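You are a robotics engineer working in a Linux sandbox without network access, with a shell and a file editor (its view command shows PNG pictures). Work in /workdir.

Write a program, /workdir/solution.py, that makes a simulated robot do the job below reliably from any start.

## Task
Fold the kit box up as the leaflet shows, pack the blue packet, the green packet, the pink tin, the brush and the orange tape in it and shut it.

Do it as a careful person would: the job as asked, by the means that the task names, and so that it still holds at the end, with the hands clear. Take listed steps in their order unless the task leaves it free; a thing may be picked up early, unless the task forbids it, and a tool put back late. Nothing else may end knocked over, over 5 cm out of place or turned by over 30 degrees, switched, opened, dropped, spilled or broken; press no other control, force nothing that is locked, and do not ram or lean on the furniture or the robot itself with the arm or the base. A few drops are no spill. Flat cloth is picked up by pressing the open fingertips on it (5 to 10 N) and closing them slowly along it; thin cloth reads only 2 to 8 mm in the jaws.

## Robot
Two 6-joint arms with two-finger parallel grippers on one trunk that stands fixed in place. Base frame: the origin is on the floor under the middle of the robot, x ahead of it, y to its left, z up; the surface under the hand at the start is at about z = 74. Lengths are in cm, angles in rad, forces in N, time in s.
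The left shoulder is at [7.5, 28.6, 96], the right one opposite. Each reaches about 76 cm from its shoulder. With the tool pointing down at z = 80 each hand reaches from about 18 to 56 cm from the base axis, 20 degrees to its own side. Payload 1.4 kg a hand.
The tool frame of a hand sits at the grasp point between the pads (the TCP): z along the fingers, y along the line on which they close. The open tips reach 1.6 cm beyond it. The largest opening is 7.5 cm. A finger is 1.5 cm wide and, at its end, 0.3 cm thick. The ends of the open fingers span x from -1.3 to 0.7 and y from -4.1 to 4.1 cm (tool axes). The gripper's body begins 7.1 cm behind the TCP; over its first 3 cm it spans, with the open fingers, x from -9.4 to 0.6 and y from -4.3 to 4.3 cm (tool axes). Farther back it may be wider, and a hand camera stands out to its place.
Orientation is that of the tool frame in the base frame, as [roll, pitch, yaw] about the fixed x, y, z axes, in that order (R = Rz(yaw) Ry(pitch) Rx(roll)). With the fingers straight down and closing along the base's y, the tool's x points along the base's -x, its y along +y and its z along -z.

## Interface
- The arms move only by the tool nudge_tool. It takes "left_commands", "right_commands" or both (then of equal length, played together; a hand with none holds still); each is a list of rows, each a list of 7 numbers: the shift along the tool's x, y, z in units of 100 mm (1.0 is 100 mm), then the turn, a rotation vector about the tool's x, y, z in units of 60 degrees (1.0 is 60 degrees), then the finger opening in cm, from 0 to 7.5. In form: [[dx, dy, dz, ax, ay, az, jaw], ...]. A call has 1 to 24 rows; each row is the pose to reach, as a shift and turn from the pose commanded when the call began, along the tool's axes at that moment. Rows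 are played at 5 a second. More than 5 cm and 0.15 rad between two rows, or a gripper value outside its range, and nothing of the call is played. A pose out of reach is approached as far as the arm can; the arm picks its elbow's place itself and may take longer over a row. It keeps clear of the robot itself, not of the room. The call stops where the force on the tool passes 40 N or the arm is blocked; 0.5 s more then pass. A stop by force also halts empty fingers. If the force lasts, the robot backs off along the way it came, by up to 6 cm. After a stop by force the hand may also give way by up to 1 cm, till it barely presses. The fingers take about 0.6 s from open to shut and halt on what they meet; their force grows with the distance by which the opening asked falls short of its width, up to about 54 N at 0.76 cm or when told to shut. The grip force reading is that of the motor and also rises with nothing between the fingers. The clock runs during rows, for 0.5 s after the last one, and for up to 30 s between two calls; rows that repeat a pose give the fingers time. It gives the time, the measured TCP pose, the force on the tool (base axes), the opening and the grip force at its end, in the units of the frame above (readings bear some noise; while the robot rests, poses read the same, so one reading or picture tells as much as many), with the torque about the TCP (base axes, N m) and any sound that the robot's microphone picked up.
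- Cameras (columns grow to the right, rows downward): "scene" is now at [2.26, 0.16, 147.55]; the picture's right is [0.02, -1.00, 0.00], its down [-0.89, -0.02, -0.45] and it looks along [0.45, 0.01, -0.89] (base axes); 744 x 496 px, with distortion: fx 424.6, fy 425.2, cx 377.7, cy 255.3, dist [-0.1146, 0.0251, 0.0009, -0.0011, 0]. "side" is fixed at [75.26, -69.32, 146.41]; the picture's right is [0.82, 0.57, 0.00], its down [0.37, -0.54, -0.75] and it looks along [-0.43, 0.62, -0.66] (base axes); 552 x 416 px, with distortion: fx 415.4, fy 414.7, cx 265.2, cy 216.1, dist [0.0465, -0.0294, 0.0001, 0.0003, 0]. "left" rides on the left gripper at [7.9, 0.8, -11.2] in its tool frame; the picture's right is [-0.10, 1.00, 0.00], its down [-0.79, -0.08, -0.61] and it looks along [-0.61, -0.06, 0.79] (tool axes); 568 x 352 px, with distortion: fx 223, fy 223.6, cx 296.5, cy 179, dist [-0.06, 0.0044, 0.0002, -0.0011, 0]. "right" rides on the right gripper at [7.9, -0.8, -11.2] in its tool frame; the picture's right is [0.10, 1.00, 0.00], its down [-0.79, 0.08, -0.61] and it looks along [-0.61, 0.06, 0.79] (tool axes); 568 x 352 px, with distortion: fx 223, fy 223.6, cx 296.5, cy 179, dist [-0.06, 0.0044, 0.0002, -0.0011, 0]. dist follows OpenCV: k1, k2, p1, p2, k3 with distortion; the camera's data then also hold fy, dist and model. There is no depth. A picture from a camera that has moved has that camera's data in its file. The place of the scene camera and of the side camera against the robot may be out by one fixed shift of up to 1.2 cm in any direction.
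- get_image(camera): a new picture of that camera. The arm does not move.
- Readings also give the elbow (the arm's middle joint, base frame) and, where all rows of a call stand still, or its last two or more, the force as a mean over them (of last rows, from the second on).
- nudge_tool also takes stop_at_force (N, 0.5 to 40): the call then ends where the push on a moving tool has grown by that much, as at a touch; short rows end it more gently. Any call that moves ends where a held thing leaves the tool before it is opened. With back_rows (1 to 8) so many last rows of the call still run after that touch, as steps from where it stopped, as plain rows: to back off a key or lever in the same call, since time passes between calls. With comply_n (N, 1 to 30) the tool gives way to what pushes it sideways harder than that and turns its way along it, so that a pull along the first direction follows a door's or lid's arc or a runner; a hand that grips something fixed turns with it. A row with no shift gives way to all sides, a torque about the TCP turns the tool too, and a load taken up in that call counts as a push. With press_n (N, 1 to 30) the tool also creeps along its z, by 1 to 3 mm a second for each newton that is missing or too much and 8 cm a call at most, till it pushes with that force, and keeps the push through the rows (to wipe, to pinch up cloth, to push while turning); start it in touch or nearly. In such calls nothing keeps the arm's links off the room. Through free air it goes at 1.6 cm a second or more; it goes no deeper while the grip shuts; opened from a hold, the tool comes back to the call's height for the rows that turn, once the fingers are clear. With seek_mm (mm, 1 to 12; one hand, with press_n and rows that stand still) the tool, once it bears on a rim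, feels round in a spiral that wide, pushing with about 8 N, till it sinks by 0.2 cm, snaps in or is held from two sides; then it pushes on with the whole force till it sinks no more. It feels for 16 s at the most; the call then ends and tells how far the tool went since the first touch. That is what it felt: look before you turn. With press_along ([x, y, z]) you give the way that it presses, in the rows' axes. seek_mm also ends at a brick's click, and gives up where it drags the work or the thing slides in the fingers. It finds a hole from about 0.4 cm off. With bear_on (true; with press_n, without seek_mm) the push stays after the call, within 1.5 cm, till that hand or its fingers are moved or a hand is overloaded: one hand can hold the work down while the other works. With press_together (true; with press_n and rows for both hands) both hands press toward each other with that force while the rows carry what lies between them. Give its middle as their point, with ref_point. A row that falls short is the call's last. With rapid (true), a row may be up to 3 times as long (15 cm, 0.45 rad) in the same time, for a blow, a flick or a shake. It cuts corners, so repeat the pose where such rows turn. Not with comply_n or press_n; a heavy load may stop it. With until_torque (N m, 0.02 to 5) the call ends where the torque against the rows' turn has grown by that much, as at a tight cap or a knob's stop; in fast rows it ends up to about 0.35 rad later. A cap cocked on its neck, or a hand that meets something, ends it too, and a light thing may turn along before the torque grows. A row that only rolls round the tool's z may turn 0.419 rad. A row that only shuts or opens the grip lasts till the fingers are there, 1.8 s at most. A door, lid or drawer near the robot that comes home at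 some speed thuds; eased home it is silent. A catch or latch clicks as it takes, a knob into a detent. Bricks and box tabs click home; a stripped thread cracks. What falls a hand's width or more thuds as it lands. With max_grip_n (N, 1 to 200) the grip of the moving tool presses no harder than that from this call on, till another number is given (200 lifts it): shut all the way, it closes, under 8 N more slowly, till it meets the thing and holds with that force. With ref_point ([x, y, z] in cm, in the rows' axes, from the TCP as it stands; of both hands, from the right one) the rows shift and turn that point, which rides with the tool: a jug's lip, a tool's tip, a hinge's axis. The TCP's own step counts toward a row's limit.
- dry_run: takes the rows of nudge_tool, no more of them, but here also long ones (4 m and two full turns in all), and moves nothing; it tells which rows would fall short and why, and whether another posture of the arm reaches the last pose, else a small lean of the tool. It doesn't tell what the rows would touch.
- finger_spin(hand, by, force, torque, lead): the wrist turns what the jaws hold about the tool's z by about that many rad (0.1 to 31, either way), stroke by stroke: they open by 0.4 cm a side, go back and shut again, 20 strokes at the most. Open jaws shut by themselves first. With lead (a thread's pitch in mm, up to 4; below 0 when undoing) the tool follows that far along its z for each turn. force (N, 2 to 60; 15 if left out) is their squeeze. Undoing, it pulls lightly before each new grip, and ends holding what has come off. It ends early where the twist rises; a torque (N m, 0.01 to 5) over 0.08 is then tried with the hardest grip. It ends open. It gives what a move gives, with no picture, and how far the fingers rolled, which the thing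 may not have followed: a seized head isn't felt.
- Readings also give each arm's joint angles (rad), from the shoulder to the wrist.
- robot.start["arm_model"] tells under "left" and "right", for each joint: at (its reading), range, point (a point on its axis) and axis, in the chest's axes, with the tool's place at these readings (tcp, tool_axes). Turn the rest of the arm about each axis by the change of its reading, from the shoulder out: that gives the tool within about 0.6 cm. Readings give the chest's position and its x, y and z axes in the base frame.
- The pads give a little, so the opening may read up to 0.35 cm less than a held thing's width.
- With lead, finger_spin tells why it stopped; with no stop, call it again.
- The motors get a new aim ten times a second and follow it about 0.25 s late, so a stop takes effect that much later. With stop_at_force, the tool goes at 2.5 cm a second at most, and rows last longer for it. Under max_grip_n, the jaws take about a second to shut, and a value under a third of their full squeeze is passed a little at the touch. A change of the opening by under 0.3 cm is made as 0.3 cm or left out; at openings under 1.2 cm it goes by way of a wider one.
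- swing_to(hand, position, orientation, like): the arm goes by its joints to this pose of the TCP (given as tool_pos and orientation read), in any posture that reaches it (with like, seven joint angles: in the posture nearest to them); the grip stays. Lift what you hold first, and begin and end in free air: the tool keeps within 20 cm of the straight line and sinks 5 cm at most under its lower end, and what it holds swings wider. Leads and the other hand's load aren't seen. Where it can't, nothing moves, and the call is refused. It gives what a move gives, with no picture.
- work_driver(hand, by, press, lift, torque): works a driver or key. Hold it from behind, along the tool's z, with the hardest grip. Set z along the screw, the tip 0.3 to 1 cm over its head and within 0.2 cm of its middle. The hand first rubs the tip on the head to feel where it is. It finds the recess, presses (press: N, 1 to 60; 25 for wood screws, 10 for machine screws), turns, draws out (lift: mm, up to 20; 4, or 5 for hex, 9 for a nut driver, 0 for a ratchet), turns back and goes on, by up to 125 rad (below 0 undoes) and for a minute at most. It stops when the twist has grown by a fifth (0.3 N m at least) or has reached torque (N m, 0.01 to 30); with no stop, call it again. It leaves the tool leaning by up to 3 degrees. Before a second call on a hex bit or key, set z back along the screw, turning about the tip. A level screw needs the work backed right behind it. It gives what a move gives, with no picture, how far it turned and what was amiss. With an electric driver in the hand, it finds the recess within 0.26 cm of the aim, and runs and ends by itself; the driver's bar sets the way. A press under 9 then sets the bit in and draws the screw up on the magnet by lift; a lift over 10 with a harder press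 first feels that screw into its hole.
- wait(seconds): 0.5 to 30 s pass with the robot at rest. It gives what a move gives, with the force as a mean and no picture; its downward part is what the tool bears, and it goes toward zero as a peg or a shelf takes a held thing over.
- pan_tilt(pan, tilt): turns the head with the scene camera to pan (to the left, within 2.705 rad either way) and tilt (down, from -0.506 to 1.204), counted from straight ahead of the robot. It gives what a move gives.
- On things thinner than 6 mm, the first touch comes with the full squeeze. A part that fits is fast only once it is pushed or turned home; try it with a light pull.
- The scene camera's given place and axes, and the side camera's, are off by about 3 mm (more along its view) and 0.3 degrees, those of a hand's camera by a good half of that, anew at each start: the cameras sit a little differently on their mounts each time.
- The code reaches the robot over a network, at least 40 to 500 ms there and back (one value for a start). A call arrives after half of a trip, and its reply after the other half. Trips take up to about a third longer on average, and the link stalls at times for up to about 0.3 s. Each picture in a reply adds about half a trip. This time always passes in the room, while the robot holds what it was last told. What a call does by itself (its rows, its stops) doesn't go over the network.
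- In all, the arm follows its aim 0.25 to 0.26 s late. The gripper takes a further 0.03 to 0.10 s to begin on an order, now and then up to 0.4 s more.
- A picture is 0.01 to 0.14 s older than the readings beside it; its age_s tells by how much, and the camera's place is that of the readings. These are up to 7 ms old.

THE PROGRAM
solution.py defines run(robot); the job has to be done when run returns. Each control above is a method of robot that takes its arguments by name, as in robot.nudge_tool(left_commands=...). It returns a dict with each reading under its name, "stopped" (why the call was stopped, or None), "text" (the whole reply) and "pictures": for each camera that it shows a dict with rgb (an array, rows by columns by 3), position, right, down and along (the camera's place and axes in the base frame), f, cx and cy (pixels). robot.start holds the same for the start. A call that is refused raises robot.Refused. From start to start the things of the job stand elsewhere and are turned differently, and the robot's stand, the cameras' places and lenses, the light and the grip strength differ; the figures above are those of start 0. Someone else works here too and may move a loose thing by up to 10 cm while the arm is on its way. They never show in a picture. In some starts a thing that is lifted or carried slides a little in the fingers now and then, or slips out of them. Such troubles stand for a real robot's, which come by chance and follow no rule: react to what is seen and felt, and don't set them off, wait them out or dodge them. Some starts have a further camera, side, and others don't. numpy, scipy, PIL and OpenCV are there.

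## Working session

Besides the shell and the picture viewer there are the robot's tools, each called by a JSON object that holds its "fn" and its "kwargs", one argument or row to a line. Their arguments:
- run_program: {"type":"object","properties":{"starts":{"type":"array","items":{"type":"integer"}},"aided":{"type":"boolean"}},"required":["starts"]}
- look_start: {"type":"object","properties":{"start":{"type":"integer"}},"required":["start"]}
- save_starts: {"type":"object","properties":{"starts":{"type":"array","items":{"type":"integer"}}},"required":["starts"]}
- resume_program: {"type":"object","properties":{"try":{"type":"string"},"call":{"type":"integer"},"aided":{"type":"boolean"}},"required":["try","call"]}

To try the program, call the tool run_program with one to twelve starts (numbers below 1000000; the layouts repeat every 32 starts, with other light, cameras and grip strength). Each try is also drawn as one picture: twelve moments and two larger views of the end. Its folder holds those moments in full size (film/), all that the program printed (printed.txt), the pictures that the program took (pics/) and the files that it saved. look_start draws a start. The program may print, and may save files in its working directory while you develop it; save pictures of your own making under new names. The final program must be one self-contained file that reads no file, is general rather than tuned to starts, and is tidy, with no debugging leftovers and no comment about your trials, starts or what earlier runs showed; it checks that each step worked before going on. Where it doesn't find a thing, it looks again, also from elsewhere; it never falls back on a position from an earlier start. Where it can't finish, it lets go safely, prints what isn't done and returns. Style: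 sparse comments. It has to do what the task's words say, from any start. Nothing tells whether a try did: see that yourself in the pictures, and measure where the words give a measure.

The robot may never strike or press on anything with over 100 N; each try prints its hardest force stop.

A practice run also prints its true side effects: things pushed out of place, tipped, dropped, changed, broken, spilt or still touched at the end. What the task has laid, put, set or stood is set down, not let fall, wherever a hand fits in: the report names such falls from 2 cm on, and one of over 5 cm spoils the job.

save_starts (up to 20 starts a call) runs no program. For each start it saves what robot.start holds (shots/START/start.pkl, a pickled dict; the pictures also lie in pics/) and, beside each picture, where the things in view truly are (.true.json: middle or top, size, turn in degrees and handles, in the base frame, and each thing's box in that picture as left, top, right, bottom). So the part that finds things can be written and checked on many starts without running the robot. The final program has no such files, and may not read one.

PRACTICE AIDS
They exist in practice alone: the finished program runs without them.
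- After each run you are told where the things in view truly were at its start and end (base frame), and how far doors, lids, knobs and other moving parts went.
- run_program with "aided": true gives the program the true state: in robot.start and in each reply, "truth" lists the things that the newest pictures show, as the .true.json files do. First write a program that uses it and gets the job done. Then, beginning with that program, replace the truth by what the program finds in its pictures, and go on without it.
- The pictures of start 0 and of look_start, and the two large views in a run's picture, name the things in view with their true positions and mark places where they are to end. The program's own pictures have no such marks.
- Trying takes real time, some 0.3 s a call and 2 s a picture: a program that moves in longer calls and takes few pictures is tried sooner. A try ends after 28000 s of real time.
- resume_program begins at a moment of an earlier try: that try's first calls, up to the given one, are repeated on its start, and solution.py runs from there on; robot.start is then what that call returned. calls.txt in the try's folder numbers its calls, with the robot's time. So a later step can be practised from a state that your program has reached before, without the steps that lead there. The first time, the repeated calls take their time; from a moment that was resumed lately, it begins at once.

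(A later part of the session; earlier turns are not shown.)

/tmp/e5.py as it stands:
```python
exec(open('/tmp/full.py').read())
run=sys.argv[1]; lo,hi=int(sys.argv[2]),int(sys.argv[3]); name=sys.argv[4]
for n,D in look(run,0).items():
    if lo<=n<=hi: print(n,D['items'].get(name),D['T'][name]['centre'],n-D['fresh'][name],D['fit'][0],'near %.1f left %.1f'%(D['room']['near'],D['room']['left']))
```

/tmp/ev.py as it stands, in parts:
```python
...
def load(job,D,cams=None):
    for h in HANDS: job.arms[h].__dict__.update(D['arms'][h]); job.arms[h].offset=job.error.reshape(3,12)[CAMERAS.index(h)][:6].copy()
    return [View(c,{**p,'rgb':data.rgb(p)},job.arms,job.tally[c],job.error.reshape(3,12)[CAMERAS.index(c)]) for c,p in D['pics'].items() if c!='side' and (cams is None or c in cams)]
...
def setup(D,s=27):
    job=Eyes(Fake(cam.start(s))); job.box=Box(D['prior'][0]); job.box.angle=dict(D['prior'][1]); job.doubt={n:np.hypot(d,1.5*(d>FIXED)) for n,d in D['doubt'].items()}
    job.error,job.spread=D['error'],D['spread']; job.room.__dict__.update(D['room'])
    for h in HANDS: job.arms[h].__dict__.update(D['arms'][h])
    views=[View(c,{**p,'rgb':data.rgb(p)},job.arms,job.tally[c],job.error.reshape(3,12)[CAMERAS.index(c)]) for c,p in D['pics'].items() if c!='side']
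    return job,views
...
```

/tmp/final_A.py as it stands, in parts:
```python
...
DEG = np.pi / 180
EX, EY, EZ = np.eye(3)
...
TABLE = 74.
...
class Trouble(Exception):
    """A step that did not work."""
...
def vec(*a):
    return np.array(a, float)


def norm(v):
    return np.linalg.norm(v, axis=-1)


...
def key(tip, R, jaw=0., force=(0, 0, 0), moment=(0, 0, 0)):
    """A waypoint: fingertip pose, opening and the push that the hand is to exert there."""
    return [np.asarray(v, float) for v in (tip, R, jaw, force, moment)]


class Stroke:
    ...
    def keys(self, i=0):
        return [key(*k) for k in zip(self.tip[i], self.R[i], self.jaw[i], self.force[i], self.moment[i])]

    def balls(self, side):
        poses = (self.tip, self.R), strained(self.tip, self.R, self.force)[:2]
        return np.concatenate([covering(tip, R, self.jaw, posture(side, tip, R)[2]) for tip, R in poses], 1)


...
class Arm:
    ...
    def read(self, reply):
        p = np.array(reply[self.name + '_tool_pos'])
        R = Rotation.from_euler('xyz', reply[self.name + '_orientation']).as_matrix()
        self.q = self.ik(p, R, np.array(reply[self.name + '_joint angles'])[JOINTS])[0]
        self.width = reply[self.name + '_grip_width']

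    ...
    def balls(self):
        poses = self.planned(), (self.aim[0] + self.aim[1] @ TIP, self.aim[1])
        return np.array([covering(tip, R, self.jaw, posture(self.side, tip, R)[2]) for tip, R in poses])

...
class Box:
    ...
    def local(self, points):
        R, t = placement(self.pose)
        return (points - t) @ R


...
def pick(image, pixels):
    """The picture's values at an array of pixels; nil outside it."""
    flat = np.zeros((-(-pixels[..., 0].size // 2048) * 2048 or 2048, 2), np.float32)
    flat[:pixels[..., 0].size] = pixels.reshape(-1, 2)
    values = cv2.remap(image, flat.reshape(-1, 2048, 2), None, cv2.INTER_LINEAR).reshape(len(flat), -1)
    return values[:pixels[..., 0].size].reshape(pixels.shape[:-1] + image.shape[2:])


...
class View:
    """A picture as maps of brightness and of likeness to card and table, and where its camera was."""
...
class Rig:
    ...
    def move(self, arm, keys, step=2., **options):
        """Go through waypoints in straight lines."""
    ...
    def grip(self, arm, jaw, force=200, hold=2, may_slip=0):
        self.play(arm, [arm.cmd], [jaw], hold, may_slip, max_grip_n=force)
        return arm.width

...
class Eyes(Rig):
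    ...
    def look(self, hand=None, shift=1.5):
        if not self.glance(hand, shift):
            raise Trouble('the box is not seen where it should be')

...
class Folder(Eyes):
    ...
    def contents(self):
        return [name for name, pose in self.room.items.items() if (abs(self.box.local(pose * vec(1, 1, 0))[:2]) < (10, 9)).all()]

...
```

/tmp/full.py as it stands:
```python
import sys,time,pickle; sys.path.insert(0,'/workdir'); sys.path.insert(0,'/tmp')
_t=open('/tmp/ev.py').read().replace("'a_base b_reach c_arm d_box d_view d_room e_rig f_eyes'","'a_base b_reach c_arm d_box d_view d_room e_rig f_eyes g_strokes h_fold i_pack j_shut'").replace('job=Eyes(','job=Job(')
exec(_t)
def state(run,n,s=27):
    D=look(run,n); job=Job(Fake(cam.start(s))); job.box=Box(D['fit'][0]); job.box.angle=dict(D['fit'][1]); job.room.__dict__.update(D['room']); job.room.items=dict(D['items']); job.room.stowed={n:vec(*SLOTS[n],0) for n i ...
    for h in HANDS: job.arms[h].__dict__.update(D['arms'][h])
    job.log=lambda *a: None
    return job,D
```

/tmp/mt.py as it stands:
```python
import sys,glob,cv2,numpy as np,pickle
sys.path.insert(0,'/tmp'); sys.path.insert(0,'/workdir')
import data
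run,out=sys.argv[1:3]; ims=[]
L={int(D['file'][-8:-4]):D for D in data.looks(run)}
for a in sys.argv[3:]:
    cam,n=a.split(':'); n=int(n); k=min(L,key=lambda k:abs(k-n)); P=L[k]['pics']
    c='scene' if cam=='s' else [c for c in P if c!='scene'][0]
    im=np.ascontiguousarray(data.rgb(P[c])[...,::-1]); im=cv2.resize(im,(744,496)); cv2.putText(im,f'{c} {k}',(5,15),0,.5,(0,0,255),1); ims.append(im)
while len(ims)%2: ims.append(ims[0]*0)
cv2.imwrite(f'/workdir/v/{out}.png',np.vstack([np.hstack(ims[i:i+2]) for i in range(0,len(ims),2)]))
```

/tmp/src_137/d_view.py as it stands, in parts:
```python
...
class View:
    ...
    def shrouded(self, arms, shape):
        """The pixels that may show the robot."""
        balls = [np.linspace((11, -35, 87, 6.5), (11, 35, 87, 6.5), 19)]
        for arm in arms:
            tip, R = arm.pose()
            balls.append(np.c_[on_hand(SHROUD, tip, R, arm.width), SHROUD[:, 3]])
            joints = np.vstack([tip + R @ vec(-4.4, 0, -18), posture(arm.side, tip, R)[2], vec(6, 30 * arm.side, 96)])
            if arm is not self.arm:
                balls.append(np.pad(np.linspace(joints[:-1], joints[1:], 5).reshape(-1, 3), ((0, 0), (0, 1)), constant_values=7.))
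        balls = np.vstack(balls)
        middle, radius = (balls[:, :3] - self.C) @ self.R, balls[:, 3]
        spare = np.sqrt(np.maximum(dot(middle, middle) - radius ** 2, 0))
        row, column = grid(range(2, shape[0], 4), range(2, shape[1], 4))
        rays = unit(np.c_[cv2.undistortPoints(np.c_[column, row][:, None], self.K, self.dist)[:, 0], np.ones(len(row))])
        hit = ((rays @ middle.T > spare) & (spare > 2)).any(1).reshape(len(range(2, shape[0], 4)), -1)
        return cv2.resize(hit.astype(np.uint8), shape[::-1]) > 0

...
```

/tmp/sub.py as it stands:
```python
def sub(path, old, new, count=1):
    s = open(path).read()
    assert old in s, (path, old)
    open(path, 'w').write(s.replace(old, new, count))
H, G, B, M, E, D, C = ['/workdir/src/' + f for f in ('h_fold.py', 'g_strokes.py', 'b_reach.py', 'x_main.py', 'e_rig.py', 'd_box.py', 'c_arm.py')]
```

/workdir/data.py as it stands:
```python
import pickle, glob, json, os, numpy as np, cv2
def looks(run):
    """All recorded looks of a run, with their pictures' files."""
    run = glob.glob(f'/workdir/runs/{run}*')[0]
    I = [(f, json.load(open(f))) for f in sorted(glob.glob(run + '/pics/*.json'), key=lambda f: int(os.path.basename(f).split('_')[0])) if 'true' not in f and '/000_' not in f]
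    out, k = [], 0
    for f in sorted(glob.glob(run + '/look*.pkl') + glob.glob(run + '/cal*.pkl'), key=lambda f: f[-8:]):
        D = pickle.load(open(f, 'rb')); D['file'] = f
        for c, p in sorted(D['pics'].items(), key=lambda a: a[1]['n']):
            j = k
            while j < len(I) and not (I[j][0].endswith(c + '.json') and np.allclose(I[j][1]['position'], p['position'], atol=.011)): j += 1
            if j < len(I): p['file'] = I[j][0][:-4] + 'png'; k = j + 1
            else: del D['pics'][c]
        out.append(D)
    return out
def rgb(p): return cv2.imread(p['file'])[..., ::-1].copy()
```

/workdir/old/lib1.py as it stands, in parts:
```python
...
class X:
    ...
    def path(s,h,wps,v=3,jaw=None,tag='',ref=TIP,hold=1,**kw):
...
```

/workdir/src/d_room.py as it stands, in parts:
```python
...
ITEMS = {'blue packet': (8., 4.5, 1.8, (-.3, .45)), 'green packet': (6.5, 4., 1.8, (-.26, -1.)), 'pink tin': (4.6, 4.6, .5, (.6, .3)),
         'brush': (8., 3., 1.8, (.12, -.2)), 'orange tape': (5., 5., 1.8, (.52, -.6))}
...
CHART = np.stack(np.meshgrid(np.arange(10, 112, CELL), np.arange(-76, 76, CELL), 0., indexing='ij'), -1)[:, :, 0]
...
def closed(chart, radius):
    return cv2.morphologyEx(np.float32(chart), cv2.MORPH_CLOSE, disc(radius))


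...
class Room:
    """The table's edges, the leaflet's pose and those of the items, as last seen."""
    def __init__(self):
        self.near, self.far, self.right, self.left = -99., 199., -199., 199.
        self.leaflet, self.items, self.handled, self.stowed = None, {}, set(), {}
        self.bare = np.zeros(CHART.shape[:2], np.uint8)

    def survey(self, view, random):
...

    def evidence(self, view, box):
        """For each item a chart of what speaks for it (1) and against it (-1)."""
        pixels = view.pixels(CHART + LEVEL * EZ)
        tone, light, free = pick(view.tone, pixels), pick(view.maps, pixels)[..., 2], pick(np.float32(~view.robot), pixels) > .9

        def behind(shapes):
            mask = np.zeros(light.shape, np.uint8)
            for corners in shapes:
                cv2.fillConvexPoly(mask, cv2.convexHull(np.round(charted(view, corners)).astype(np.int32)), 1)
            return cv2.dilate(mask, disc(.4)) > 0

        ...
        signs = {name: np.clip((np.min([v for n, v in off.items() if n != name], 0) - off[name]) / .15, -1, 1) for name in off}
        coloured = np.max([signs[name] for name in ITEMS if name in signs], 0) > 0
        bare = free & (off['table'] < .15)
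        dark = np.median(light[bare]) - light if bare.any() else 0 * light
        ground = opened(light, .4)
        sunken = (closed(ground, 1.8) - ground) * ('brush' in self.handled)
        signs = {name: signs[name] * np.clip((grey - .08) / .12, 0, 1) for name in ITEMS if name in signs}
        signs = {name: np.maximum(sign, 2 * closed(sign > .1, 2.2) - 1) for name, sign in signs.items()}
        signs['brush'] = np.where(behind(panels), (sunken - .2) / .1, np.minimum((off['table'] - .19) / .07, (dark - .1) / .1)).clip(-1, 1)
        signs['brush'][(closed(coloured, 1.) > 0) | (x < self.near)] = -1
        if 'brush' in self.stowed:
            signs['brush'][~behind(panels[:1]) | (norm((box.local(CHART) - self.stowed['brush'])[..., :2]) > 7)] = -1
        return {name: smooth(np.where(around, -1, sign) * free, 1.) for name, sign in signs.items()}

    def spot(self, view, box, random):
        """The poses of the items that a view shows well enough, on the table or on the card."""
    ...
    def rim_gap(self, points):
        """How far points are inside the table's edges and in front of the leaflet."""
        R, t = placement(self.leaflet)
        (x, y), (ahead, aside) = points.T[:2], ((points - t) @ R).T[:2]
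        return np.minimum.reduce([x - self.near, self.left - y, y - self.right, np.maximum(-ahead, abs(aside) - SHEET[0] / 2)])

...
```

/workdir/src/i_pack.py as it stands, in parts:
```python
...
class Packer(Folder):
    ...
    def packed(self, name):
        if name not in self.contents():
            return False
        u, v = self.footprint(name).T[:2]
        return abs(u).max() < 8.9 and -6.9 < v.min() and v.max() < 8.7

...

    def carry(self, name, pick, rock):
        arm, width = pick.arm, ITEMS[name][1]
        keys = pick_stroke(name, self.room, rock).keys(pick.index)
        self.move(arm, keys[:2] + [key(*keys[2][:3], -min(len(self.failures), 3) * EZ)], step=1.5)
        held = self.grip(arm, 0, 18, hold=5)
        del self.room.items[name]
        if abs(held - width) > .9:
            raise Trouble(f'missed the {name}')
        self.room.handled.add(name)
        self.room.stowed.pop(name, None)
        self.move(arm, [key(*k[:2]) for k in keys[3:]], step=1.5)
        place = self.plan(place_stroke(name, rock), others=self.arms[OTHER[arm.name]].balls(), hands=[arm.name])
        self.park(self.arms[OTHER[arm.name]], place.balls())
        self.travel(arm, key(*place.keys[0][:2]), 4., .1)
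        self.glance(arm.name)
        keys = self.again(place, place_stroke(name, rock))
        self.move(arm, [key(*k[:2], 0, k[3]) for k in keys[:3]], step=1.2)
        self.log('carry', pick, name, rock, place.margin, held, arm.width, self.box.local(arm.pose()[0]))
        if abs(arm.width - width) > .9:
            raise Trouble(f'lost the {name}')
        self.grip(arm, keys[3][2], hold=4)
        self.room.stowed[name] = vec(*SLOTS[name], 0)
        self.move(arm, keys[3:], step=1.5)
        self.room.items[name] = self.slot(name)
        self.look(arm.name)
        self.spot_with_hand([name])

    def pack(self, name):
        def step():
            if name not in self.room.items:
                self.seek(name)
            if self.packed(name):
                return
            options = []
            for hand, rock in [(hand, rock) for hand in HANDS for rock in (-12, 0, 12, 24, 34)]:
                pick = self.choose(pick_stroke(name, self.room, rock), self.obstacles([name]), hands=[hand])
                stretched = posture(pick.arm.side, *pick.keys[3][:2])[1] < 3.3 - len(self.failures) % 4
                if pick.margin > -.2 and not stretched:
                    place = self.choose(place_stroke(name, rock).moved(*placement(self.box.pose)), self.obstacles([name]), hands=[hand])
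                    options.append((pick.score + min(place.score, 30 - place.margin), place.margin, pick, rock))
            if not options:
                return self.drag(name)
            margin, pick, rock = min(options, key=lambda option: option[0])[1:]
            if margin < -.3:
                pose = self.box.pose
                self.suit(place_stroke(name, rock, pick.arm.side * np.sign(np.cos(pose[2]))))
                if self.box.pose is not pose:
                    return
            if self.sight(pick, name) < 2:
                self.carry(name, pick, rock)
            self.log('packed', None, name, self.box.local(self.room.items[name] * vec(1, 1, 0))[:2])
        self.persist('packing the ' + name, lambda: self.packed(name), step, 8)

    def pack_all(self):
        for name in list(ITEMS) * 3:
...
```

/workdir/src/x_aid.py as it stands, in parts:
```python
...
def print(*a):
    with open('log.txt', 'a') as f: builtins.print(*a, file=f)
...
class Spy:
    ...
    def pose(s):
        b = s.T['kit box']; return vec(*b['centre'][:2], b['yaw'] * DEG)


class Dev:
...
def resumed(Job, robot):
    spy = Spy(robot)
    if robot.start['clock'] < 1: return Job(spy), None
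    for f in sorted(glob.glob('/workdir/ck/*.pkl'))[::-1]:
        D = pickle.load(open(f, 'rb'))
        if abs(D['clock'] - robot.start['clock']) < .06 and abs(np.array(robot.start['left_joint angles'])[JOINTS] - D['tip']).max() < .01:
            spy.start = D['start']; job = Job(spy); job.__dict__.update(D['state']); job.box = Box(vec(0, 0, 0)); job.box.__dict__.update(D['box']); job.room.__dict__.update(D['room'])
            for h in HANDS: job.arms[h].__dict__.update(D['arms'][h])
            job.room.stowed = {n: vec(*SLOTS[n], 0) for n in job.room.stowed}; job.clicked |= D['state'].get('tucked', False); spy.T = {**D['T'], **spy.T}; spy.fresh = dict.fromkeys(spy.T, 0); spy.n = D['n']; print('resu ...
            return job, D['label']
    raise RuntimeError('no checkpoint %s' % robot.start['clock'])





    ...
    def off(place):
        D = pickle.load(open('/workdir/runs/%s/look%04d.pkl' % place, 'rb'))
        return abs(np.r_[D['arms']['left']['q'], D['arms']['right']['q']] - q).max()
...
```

View /workdir/v/a.png

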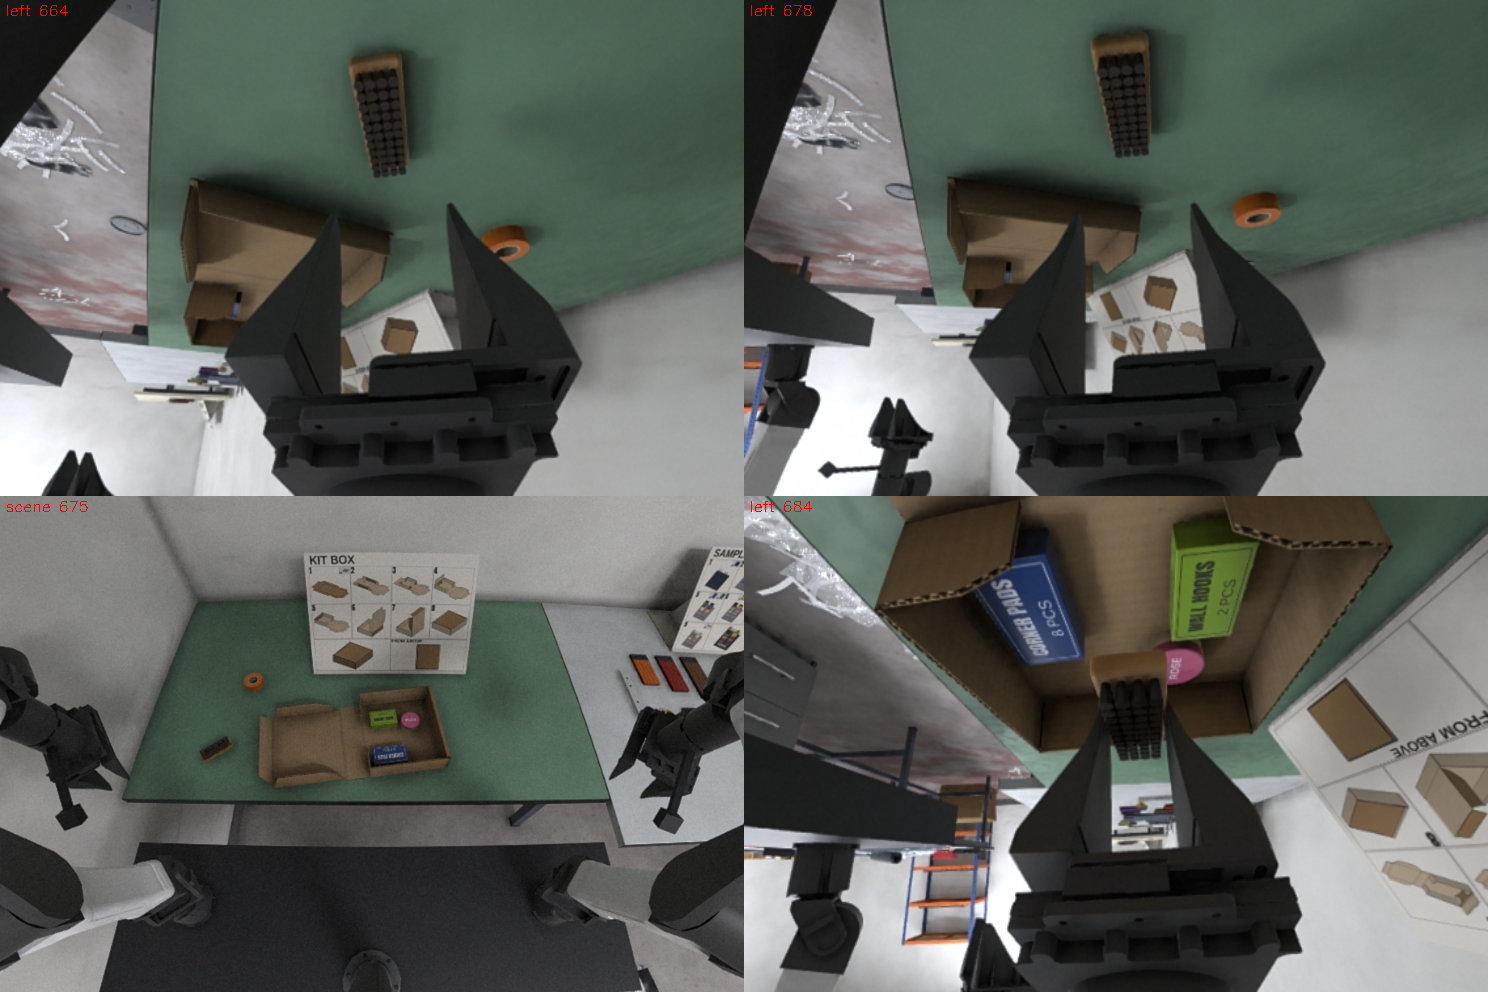

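```bash
cd /workdir; python3 - <<'E'
import sys; sys.path.append('/tmp')
from sub import *
I='/workdir/src/i_pack.py'; R='/workdir/src/d_room.py'
sub(R,'''        signs['brush'] = np.where(behind(panels), (sunken - .2) / .1, np.minimum((off['table'] - .19) / .07, (dark - .1) / .1)).clip(-1, 1)
        signs['brush'][(closed(coloured, 1.) > 0) | (x < self.near)] = -1
''','''        fallen, plain = self.handled - set(self.stowed), (closed(coloured, 1.) == 0) & (x > self.near)
        bristles = np.minimum((off['table'] - .19) / .07, 1 if 'brush' in fallen else (dark - .1) / .1)
        signs['brush'] = np.where(plain, np.where(behind(panels), (sunken - .2) / .1, bristles), -1).clip(-1, 1)
        if 'pink tin' in fallen:                              # upside down it shows bare metal
            metal = np.minimum(np.minimum(off['card'], off['table']) - grey, -dark) / .1
            signs['pink tin'] = np.maximum(signs['pink tin'], np.where(plain, metal, -1).clip(-1, 1))
''')
sub(I,'''        if name not in self.contents():
            return False
''','''        """Whether an item lies in the box, clear of the flap. One that fell in is set down anew, if that can be done."""
        if name not in self.contents() or name not in self.room.stowed and len(self.failures) < 3:
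            return False
''')
sub(I,'''    def carry(self, name, pick, rock):
''','''    def topple(self, arm, tip, R, height):
        """Lay over an item that has come to stand on its edge."""
        jaw, top = arm.width + 1.2, vec(*tip[:2], TABLE + .7 * height)
        aside = top + np.copysign(3.5, R[0, 1]) * R[:, 1]
        self.grip(arm, jaw)
        self.move(arm, [key(top, R, jaw), key(aside, R, jaw), key(aside + 5 * EZ, R, jaw)], step=1.)

    def carry(self, name, pick, rock):
''')
sub(I,'''        del self.room.items[name]
        if abs(held - width) > .9:
            raise Trouble(f'missed the {name}')
        self.room.handled.add(name)
''','''        del self.room.items[name]
        self.room.handled.add(name)
        if abs(held - width) > .9:
            if 1 < held < 2.6:
                self.topple(arm, *keys[3][:2], width)
            raise Trouble(f'missed the {name}')
''')
E
cat > /tmp/h3.py <<'E'
exec(open('/tmp/full.py').read())
import json
from PIL import Image
D=look('137_start95',607); job,views=setup(D)
def V(run,n):
    P=json.load(open(f'/workdir/runs/{run}/pics/{n}.json')); P['rgb']=np.array(Image.open(f'/workdir/runs/{run}/pics/{n}.png').convert('RGB')); P['position']=np.array(P['position'])
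    return View('scene',P,job.arms,np.zeros((160,160)),np.zeros(12))
v=V('139_start137','569_scene'); job.room=Room(); print(job.room.survey(v,job.random))
job.box=Box((42.6,-.6,-DEG)); job.box.angle=dict(D['fit'][1])
for h in (set(),{'pink tin'},{'pink tin','brush'}):
    job.room.handled=h; print(h,job.room.spot(v,job.box,job.random))
for run in ('137_start95','134_start91','137_start112','137_start99'):
  L=look(run,0); bad=0; tot=0
  for n in sorted(L):
    D=L[n]
    if not D['room']['handled'] or D['fit'][1]['back']>3: continue
    job,views=setup(D); job.box=Box(D['fit'][0]); job.box.angle=dict(D['fit'][1]); job.room.stowed={}; job.room.handled=set(ITEMS)
    for v in views:
        f=job.room.spot(v,job.box,job.random); tot+=1
        for k in ('pink tin','brush'):
            if k in f and norm(f[k][:2]-D['T'][k]['centre'][:2])>2.5 and D['T'][k]['centre'][2]<76: print(run,n,v.camera,k,f[k][:2],D['T'][k]['centre'],job.box.local(f[k]*vec(1,1,0))[:2])
    if tot>50: break
  print(run,tot)
E
python3 /tmp/h3.py
```

```text
True
set() {'blue packet': array([38.46,  2.71, -4.72]), 'green packet': array([48.43,  3.67, -1.59]), 'orange tape': array([37.04, 57.58,  2.48]), 'brush': array([64.8 , 46.95, -0.83])}
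{'pink tin'} {'blue packet': array([38.47,  2.69,  1.57]), 'green packet': array([48.45,  3.62, -1.62]), 'pink tin': array([ 54.65, -12.67,  -1.95]), 'orange tape': array([37.04, 57.58,  2.49]), 'brush': array([64.81, 46.93, -0.83])}
{'brush', 'pink tin'} {'blue packet': array([38.46,  2.69,  1.56]), 'green packet': array([48.44,  3.66, -1.6 ]), 'pink tin': array([ 54.63, -12.66,   2.77]), 'orange tape': array([37.03, 57.57, -0.91]), 'brush': array([64.78, 46.88, -3.95])}
137_start95 599 left brush [81.06 36.31] [42.6, 0.0, 75.2] [42.45 35.57]
137_start95 615 right brush [87.3  -3.81] [42.6, 0.0, 75.2] [43.5  -4.85]
137_start95 652 right brush [87.51 -3.59] [42.6, 0.0, 75.2] [43.75 -4.63]
137_start95 52
134_start91 626 scene pink tin [ 98.51 -36.13] [57.8, -34.0, 74.8] [ 47.59 -36.72]
134_start91 631 scene pink tin [ 98.51 -36.12] [57.8, -34.0, 74.8] [ 47.56 -36.74]
134_start91 641 scene pink tin [ 98.56 -53.09] [57.8, -34.0, 74.8] [ 45.03 -53.72]
134_start91 646 scene pink tin [ 98.53 -53.05] [57.8, -34.0, 74.8] [ 44.83 -53.78]
134_start91 660 scene pink tin [ 98.51 -53.08] [49.6, -9.1, 75.1] [ 44.89 -53.71]
134_start91 692 scene brush [ 99.61 -38.39] [45.2, -2.6, 75.2] [ 48.1  -39.24]
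134_start91 698 scene pink tin [ 98.51 -36.11] [49.6, -9.1, 75.1] [ 47.3  -36.73]
134_start91 698 scene brush [ 99.61 -38.41] [45.2, -2.6, 75.2] [ 48.07 -39.15]
134_start91 703 scene pink tin [ 98.51 -36.11] [49.6, -9.1, 75.1] [ 47.14 -36.48]
134_start91 703 scene brush [ 99.6  -38.43] [45.2, -2.5, 75.2] [ 47.89 -38.93]
134_start91 707 scene pink tin [ 98.51 -36.18] [49.6, -9.1, 75.1] [ 47.51 -36.79]
134_start91 707 scene brush [99.43 57.45] [45.2, -2.5, 75.2] [61.25 55.82]
134_start91 714 scene brush [ 99.56 -51.27] [45.2, -2.5, 75.2] [ 46.24 -52.02]
134_start91 718 scene brush [ 99.57 -51.26] [45.2, -2.5, 75.2] [ 46.27 -52.03]
134_start91 724 left brush [34.87 12.74] [45.2, -2.4, 75.2] [-8.67 20.38]
134_start91 38
137_start112 623 scene pink tin [ 74.08 -53.62] [52.1, -37.9, 74.8] [ 12.58 -53.  ]
137_start112 45
137_start99 533 right brush [ 77.49 -17.76] [38.1, 48.6, 74.9] [ 32.27 -19.27]
137_start99 547 right brush [95.31 52.66] [38.1, 48.6, 74.9] [58.17 48.73]
137_start99 568 left pink tin [37.39  0.01] [46.6, -4.2, 75.1] [-5.75  3.05]
137_start99 573 left pink tin [37.28 -0.07] [46.6, -4.2, 75.1] [-5.87  3.  ]
137_start99 582 scene brush [64.25 27.73] [42.3, 1.9, 75.2] [24.22 27.58]
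137_start99 587 scene brush [63.99 28.36] [42.3, 1.9, 75.2] [24.07 28.27]
137_start99 593 right pink tin [ 94.85 -43.67] [46.6, -4.2, 75.1] [ 46.38 -47.08]
137_start99 32
```

```bash
cd /workdir; python3 - <<'E'
import sys; sys.path.append('/tmp')
from sub import *
I='/workdir/src/i_pack.py'; R='/workdir/src/d_room.py'
sub(R,'''        fallen, plain = self.handled - set(self.stowed), (closed(coloured, 1.) == 0) & (x > self.near)
        bristles = np.minimum((off['table'] - .19) / .07, 1 if 'brush' in fallen else (dark - .1) / .1)
        signs['brush'] = np.where(plain, np.where(behind(panels), (sunken - .2) / .1, bristles), -1).clip(-1, 1)
        if 'pink tin' in fallen:                              # upside down it shows bare metal
            metal = np.minimum(np.minimum(off['card'], off['table']) - grey, -dark) / .1
            signs['pink tin'] = np.maximum(signs['pink tin'], np.where(plain, metal, -1).clip(-1, 1))
''','''        metal = np.minimum(np.minimum(off['card'], off['table']) - grey, -dark) / .1
        metal[np.max([sign for name, sign in signs.items() if name != 'pink tin'], 0) > 0] = -1
        signs['pink tin'] = np.maximum(signs['pink tin'], np.minimum(metal, self.overturned('pink tin')))
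        bristles = np.minimum((off['table'] - .19) / .07, np.maximum((dark - .1) / .1, self.overturned('brush')))
        signs['brush'] = np.where(behind(panels), (sunken - .2) / .1, bristles).clip(-1, 1)
        signs['brush'][(closed(coloured, 1.) > 0) | (x < self.near)] = -1
''')
sub(R,'''    def evidence(self, view, box):
''','''    def overturned(self, name):
        """A chart of where an item that has left the hand may lie with its plain underside up."""
        if name not in self.handled or name in self.stowed:
            return -1
        return np.where((norm((CHART - self.handled[name])[..., :2]) < 20) & (self.rim_gap(CHART) > 1), .7, -1)

    def evidence(self, view, box):
''')
sub(R,"None, {}, set(), {}","None, {}, {}, {}")
sub(R,"(x, y), (ahead, aside) = points.T[:2], ((points - t) @ R).T[:2]","(x, y, _), (ahead, aside, _) = np.moveaxis(points, -1, 0), np.moveaxis((points - t) @ R, -1, 0)")
sub(I,'''        self.room.handled.add(name)
''','')
sub(I,'''                self.carry(name, pick, rock)
''','''                try:
                    self.carry(name, pick, rock)
                finally:
                    self.room.handled[name] = pick.arm.pose()[0]
''')
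E
sed -i "s/job.room.stowed = {n: vec(\*SLOTS\[n\], 0) for n in job.room.stowed};/job.room.stowed = {n: vec(*SLOTS[n], 0) for n in job.room.stowed}; job.room.handled = job.room.handled if isinstance(job.room.handled, dict) else dict.fromkeys(job.room.handled, vec(45, 0, 0));/" src/x_aid.py
sed -i "s/for h in (set(),{'pink tin'},{'pink tin','brush'}):/for h in ({},dict.fromkeys(ITEMS,vec(52,-12,80))):/; s/job.room.handled=set(ITEMS)/job.room.handled={k:np.array(D['T'][k]['centre']) for k in ITEMS}/" /tmp/h3.py; python3 /tmp/h3.py; grep -n "rim_gap" src/*.py | cut -c1-200
```

```text
True
{} {'blue packet': array([38.46,  2.71, -4.72]), 'green packet': array([48.43,  3.67, -1.59]), 'orange tape': array([37.04, 57.58,  2.48]), 'brush': array([64.8 , 46.95, -0.83])}
{'blue packet': array([ 52., -12.,  80.]), 'green packet': array([ 52., -12.,  80.]), 'pink tin': array([ 52., -12.,  80.]), 'brush': array([ 52., -12.,  80.]), 'orange tape': array([ 52., -12.,  80.])} {'blue packet': array([38.47,  2.69,  1.57]), 'green packet': array([48.45,  3.62, -1.62]), 'pink tin': array([ 54.65, -12.66,   2.01]), 'orange tape': array([37.04, 57.58,  2.49]), 'brush': array([64.81, 46.93, -0.83])}
137_start95 52
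134_start91 724 scene brush [ 80.51 -51.47] [45.2, -2.4, 75.2] [ 27.16 -49.78]
134_start91 724 left brush [34.87 12.74] [45.2, -2.4, 75.2] [-8.67 20.38]
134_start91 38
137_start112 606 scene brush [ 74.75 -43.27] [62.0, 31.9, 74.9] [ 15.63 -42.96]
137_start112 656 scene brush [ 74.53 -42.46] [62.0, 31.9, 74.9] [ 30.65 -35.88]
137_start112 661 scene brush [ 74.45 -42.49] [62.0, 31.9, 74.9] [ 30.59 -35.9 ]
137_start112 45
137_start99 568 left pink tin [37.38 -0.09] [46.6, -4.2, 75.1] [-5.77  2.96]
137_start99 573 left pink tin [37.29 -0.06] [46.6, -4.2, 75.1] [-5.86  3.  ]
137_start99 582 scene brush [64.25 27.73] [42.3, 1.9, 75.2] [24.22 27.58]
137_start99 587 scene brush [63.99 28.36] [42.3, 1.9, 75.2] [24.07 28.27]
137_start99 32
src/d_room.py:81:        return np.where((norm((CHART - self.handled[name])[..., :2]) < 20) & (self.rim_gap(CHART) > 1), .7, -1)
src/d_room.py:159:    def rim_gap(self, points):
src/d_room.py:172:        return [name for name, pose in self.items.items() if self.rim_gap(pose * vec(1, 1, 0)) > margin]
src/d_room.py:180:        return self.rim_gap(np.maximum(rims, (self.near + 9, -999, 0))).min() - 1.5
src/i_pack.py:110:                    + 99 * (self.room.rim_gap(ends) < 6))
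```

```bash
cd /workdir; python3 /tmp/mt.py 137_start112 a s:656 s:606; python3 /tmp/mt.py 137_start99 b s:582 h:568; python3 -c "
import cv2,numpy as np
cv2.imwrite('/workdir/v/a.png',np.vstack([cv2.imread('/workdir/v/a.png'),cv2.imread('/workdir/v/b.png')]))"; python3 /tmp/e5.py 137_start112 590 700 brush
```

```text
594 [ 76.42 -44.28  -1.43] [62.0, 31.9, 74.9] 0 [49.22 -5.34  0.24] near 33.8 left 59.2
600 [62.65 30.87 -2.1 ] [62.0, 31.9, 74.9] 0 [49.1  -5.37  0.24] near 33.8 left 59.2
606 [62.66 30.98  1.01] [62.0, 31.9, 74.9] 0 [49.18 -5.38  0.24] near 33.8 left 59.2
611 [62.7  30.98  4.16] [62.0, 31.9, 74.9] 0 [49.15 -5.36  0.24] near 33.8 left 59.2
614 [62.61 30.82 -2.1 ] [62.0, 31.9, 74.9] 0 [49.1  -5.4   0.25] near 33.8 left 59.2
620 [62.63 30.92  1.02] [62.0, 31.9, 74.9] 0 [49.14 -5.39  0.25] near 33.8 left 59.2
623 [62.64 30.87 -2.11] [62.0, 31.9, 74.9] 0 [49.06 -5.24  0.24] near 33.8 left 59.2
632 [62.65 30.85 -2.12] [62.0, 31.9, 74.9] 0 [45.01 -5.34 -0.04] near 33.8 left 59.2
635 [62.63 30.85 -2.11] [62.0, 31.9, 74.9] 0 [45.12 -5.54 -0.04] near 33.8 left 59.2
646 [62.62 30.94 -2.12] [62.0, 31.9, 74.9] 0 [45.15 -5.56 -0.04] near 33.8 left 59.2
649 [62.63 30.83 -2.1 ] [62.0, 31.9, 74.9] 0 [45.11 -5.56 -0.04] near 33.8 left 59.2
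656 [62.72 31.05  4.15] [62.0, 31.9, 74.9] 0 [45.2  -5.5  -0.04] near 33.8 left 59.2
661 [62.71 31.02  1.01] [62.0, 31.9, 74.9] 0 [45.2  -5.5  -0.04] near 33.8 left 59.2
664 [62.61 30.87 -2.12] [62.0, 31.9, 74.9] 0 [45.08 -5.61 -0.04] near 33.8 left 59.2
674 [62.64 30.94  4.15] [62.0, 31.9, 74.9] 0 [45.14 -5.59 -0.04] near 33.8 left 59.2
678 [62.62 30.84  1.04] [62.0, 31.9, 74.9] 0 [45.14 -5.6  -0.04] near 33.8 left 59.2
684 [62.71 30.98  4.17] [62.0, 31.9, 74.9] 0 [45.17 -5.5  -0.04] near 33.8 left 59.2
689 [62.73 31.    1.01] [62.0, 31.9, 74.9] 0 [45.31 -5.52 -0.03] near 33.8 left 59.2
693 [62.76 31.06 -5.29] [62.0, 31.9, 74.9] 0 [45.26 -5.63 -0.04] near 33.8 left 59.2
700 None [44.2, -1.9, 82.2] 0 [45.28 -5.56 -0.04] near 33.8 left 59.2
```

View /workdir/v/a.png

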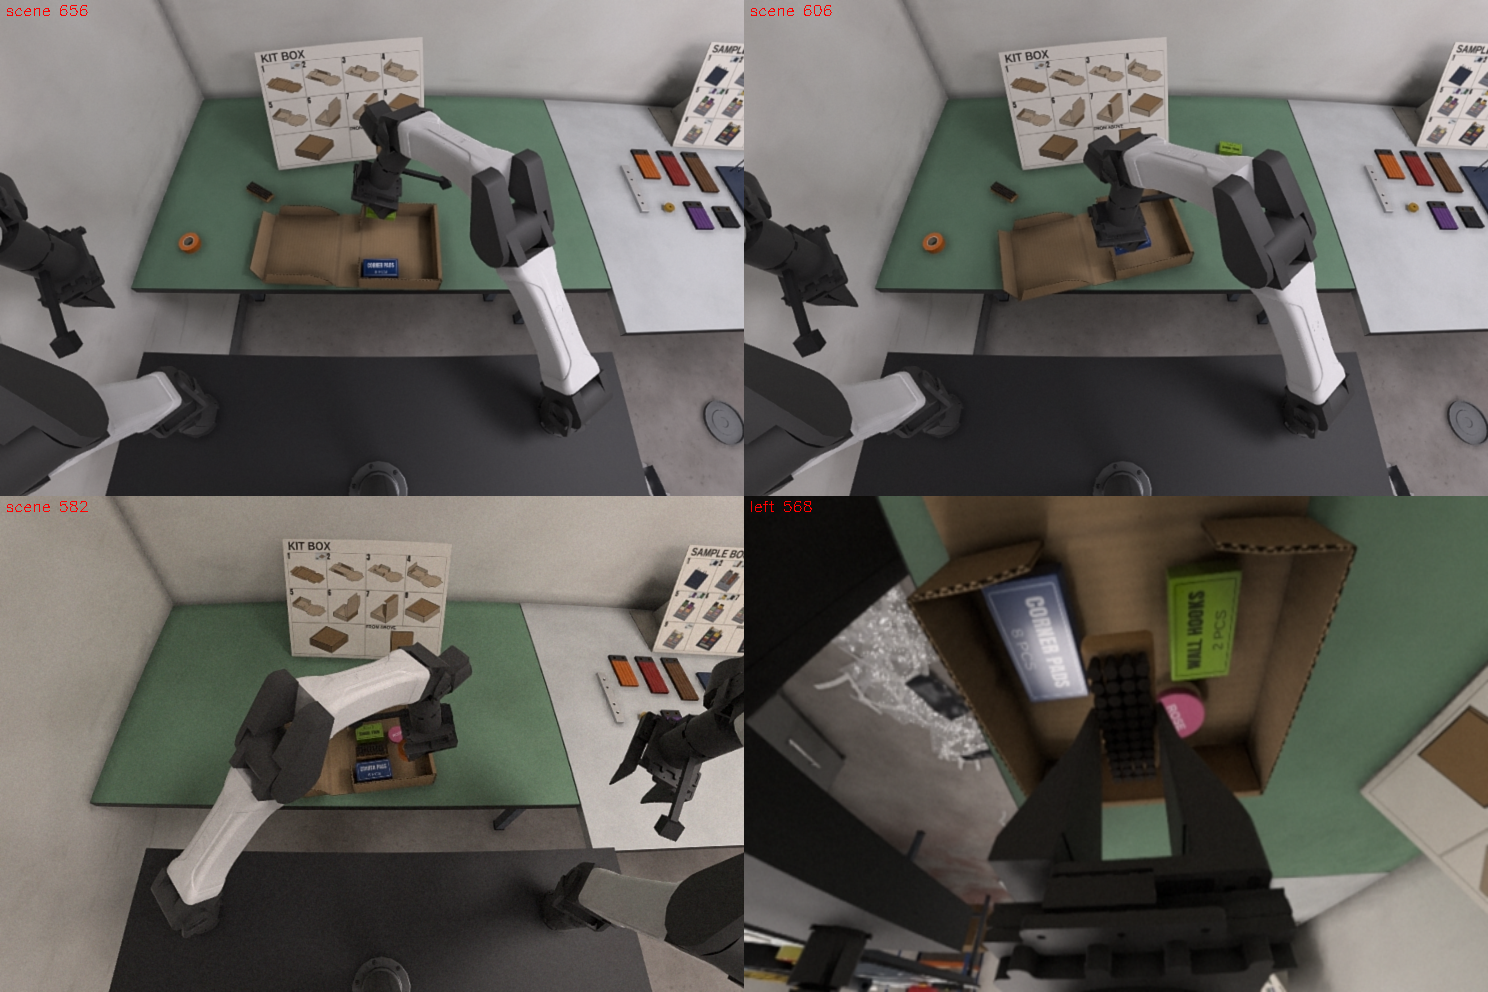

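```bash
cd /workdir; sed -n '/^def posture/,/^def /p' src/b_reach.py; cat > /tmp/h4.py <<'E'
exec(open('/tmp/full.py').read())
ims=[]
for run,n in (('137_start112',656),('137_start99',582),('137_start112',594),('134_start91',724)):
    D=look(run,n); job,views=setup(D); v=views[0]; im=data.rgb(D['pics']['scene'])[...,::-1].copy(); im[v.robot]=im[v.robot]*.6+np.array([90,0,0]); ims.append(im)
cv2.imwrite('/workdir/v/a.png',np.vstack([np.hstack(ims[:2]),np.hstack(ims[2:])]))
E
python3 /tmp/h4.py
```

```text
def posture(side, tip, R):
    """Nominal joint angles, spare reach (cm) and points on the forearm for arrays of fingertip poses."""
    z, x = R[..., 2], R[..., 0]
    w = tip - 4.41 * x - 18.25 * z
    turn = np.arctan2(w[..., 1] - 30 * side, w[..., 0] - 6)
    out = along(np.cos(turn), EX) + along(np.sin(turn), EY)
    n = cross(EZ, out)
    pitch = np.arctan2(dot(z, out), z[..., 2]) % (2 * np.pi)
    link = pitched(out, pitch)
    wrist, shoulder = w - 7.39 * link, vec(6, 30 * side, 96) + 2 * out
    a, b = dot(wrist - shoulder, out), wrist[..., 2] - 96
    d = np.hypot(a, b)
    bend = np.arccos(np.clip((d * d - 26.4 ** 2 - 25.22 ** 2) / (2 * 26.4 * 25.22), -1, 1))
    lift = np.arctan2(a, b) - np.arctan2(25.22 * np.sin(bend), 26.4 + 25.22 * np.cos(bend))
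    inward = cross(n, link)
    q = np.stack([-side * turn, lift, bend + .242, pitch - lift - bend - .242,
                  np.pi / 2 + side * np.arcsin(np.clip(dot(z, n), -1, 1)),
                  -side * np.arctan2(dot(cross(inward, x), z), dot(inward, x))], -1)
    spare = np.minimum(51.3 - d, 20 * np.minimum(q - LOW, HIGH - q).min(-1))
    elbow = shoulder + 26.4 * pitched(out, lift)
    return q, spare, np.stack([w - 5 * inward] + [wrist + (elbow - wrist) * t for t in (0, .25, .5, .75, 1)], -2)


def tip_pose(side, q):
```

View /workdir/v/a.png

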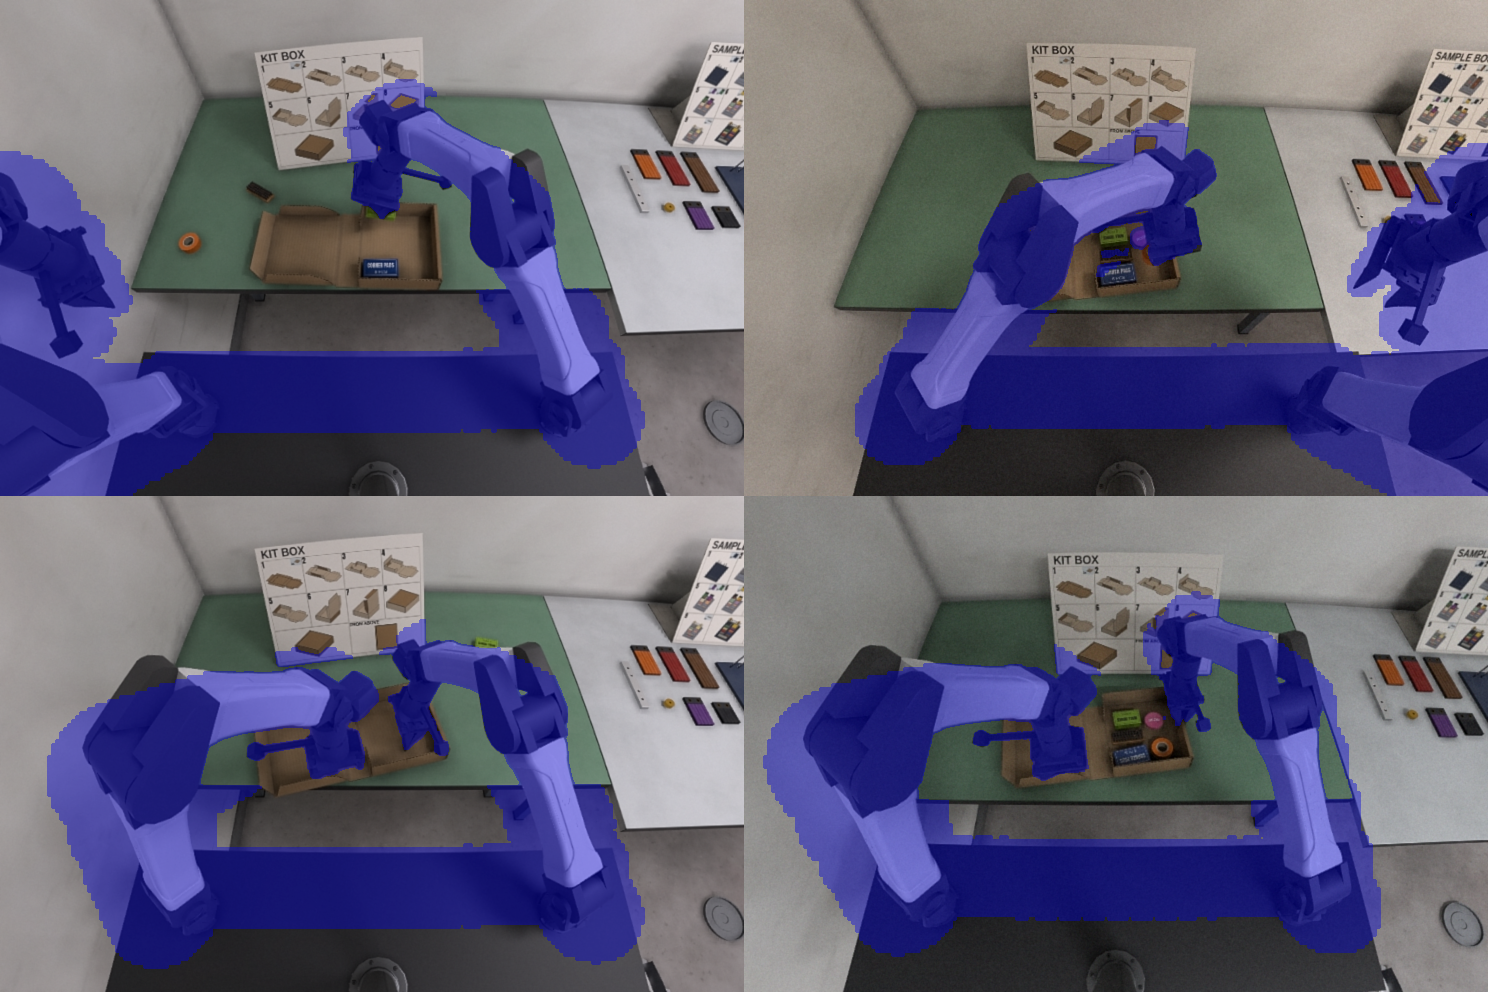

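```bash
cd /workdir; python3 - <<'E'
import sys; sys.path.append('/tmp')
from sub import *
V='/workdir/src/d_view.py'
sub(V,'''                balls.append(np.pad(np.linspace(joints[:-1], joints[1:], 5).reshape(-1, 3), ((0, 0), (0, 1)), constant_values=7.))
''','''                links = np.vstack([*np.linspace(joints[:-1], joints[1:], 5), joints[-4:-1] + 5 * EZ])
                balls.append(np.pad(links, ((0, 0), (0, 1)), constant_values=7.))
''')
E
python3 /tmp/h4.py; python3 /tmp/h3.py | tail -9
```

```text
{} {'blue packet': array([38.46,  2.71, -4.72]), 'green packet': array([48.43,  3.67, -1.59]), 'orange tape': array([37.04, 57.58,  2.48]), 'brush': array([64.8 , 46.95, -0.83])}
{'blue packet': array([ 52., -12.,  80.]), 'green packet': array([ 52., -12.,  80.]), 'pink tin': array([ 52., -12.,  80.]), 'brush': array([ 52., -12.,  80.]), 'orange tape': array([ 52., -12.,  80.])} {'blue packet': array([38.47,  2.69,  1.57]), 'green packet': array([48.45,  3.62, -1.62]), 'pink tin': array([ 54.65, -12.66,   2.01]), 'orange tape': array([37.04, 57.58,  2.49]), 'brush': array([64.81, 46.93, -0.83])}
137_start95 52
134_start91 724 left brush [34.87 12.74] [45.2, -2.4, 75.2] [-8.67 20.38]
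134_start91 38
137_start112 45
137_start99 568 left pink tin [37.38 -0.09] [46.6, -4.2, 75.1] [-5.77  2.96]
137_start99 573 left pink tin [37.29 -0.06] [46.6, -4.2, 75.1] [-5.86  3.  ]
137_start99 32
```

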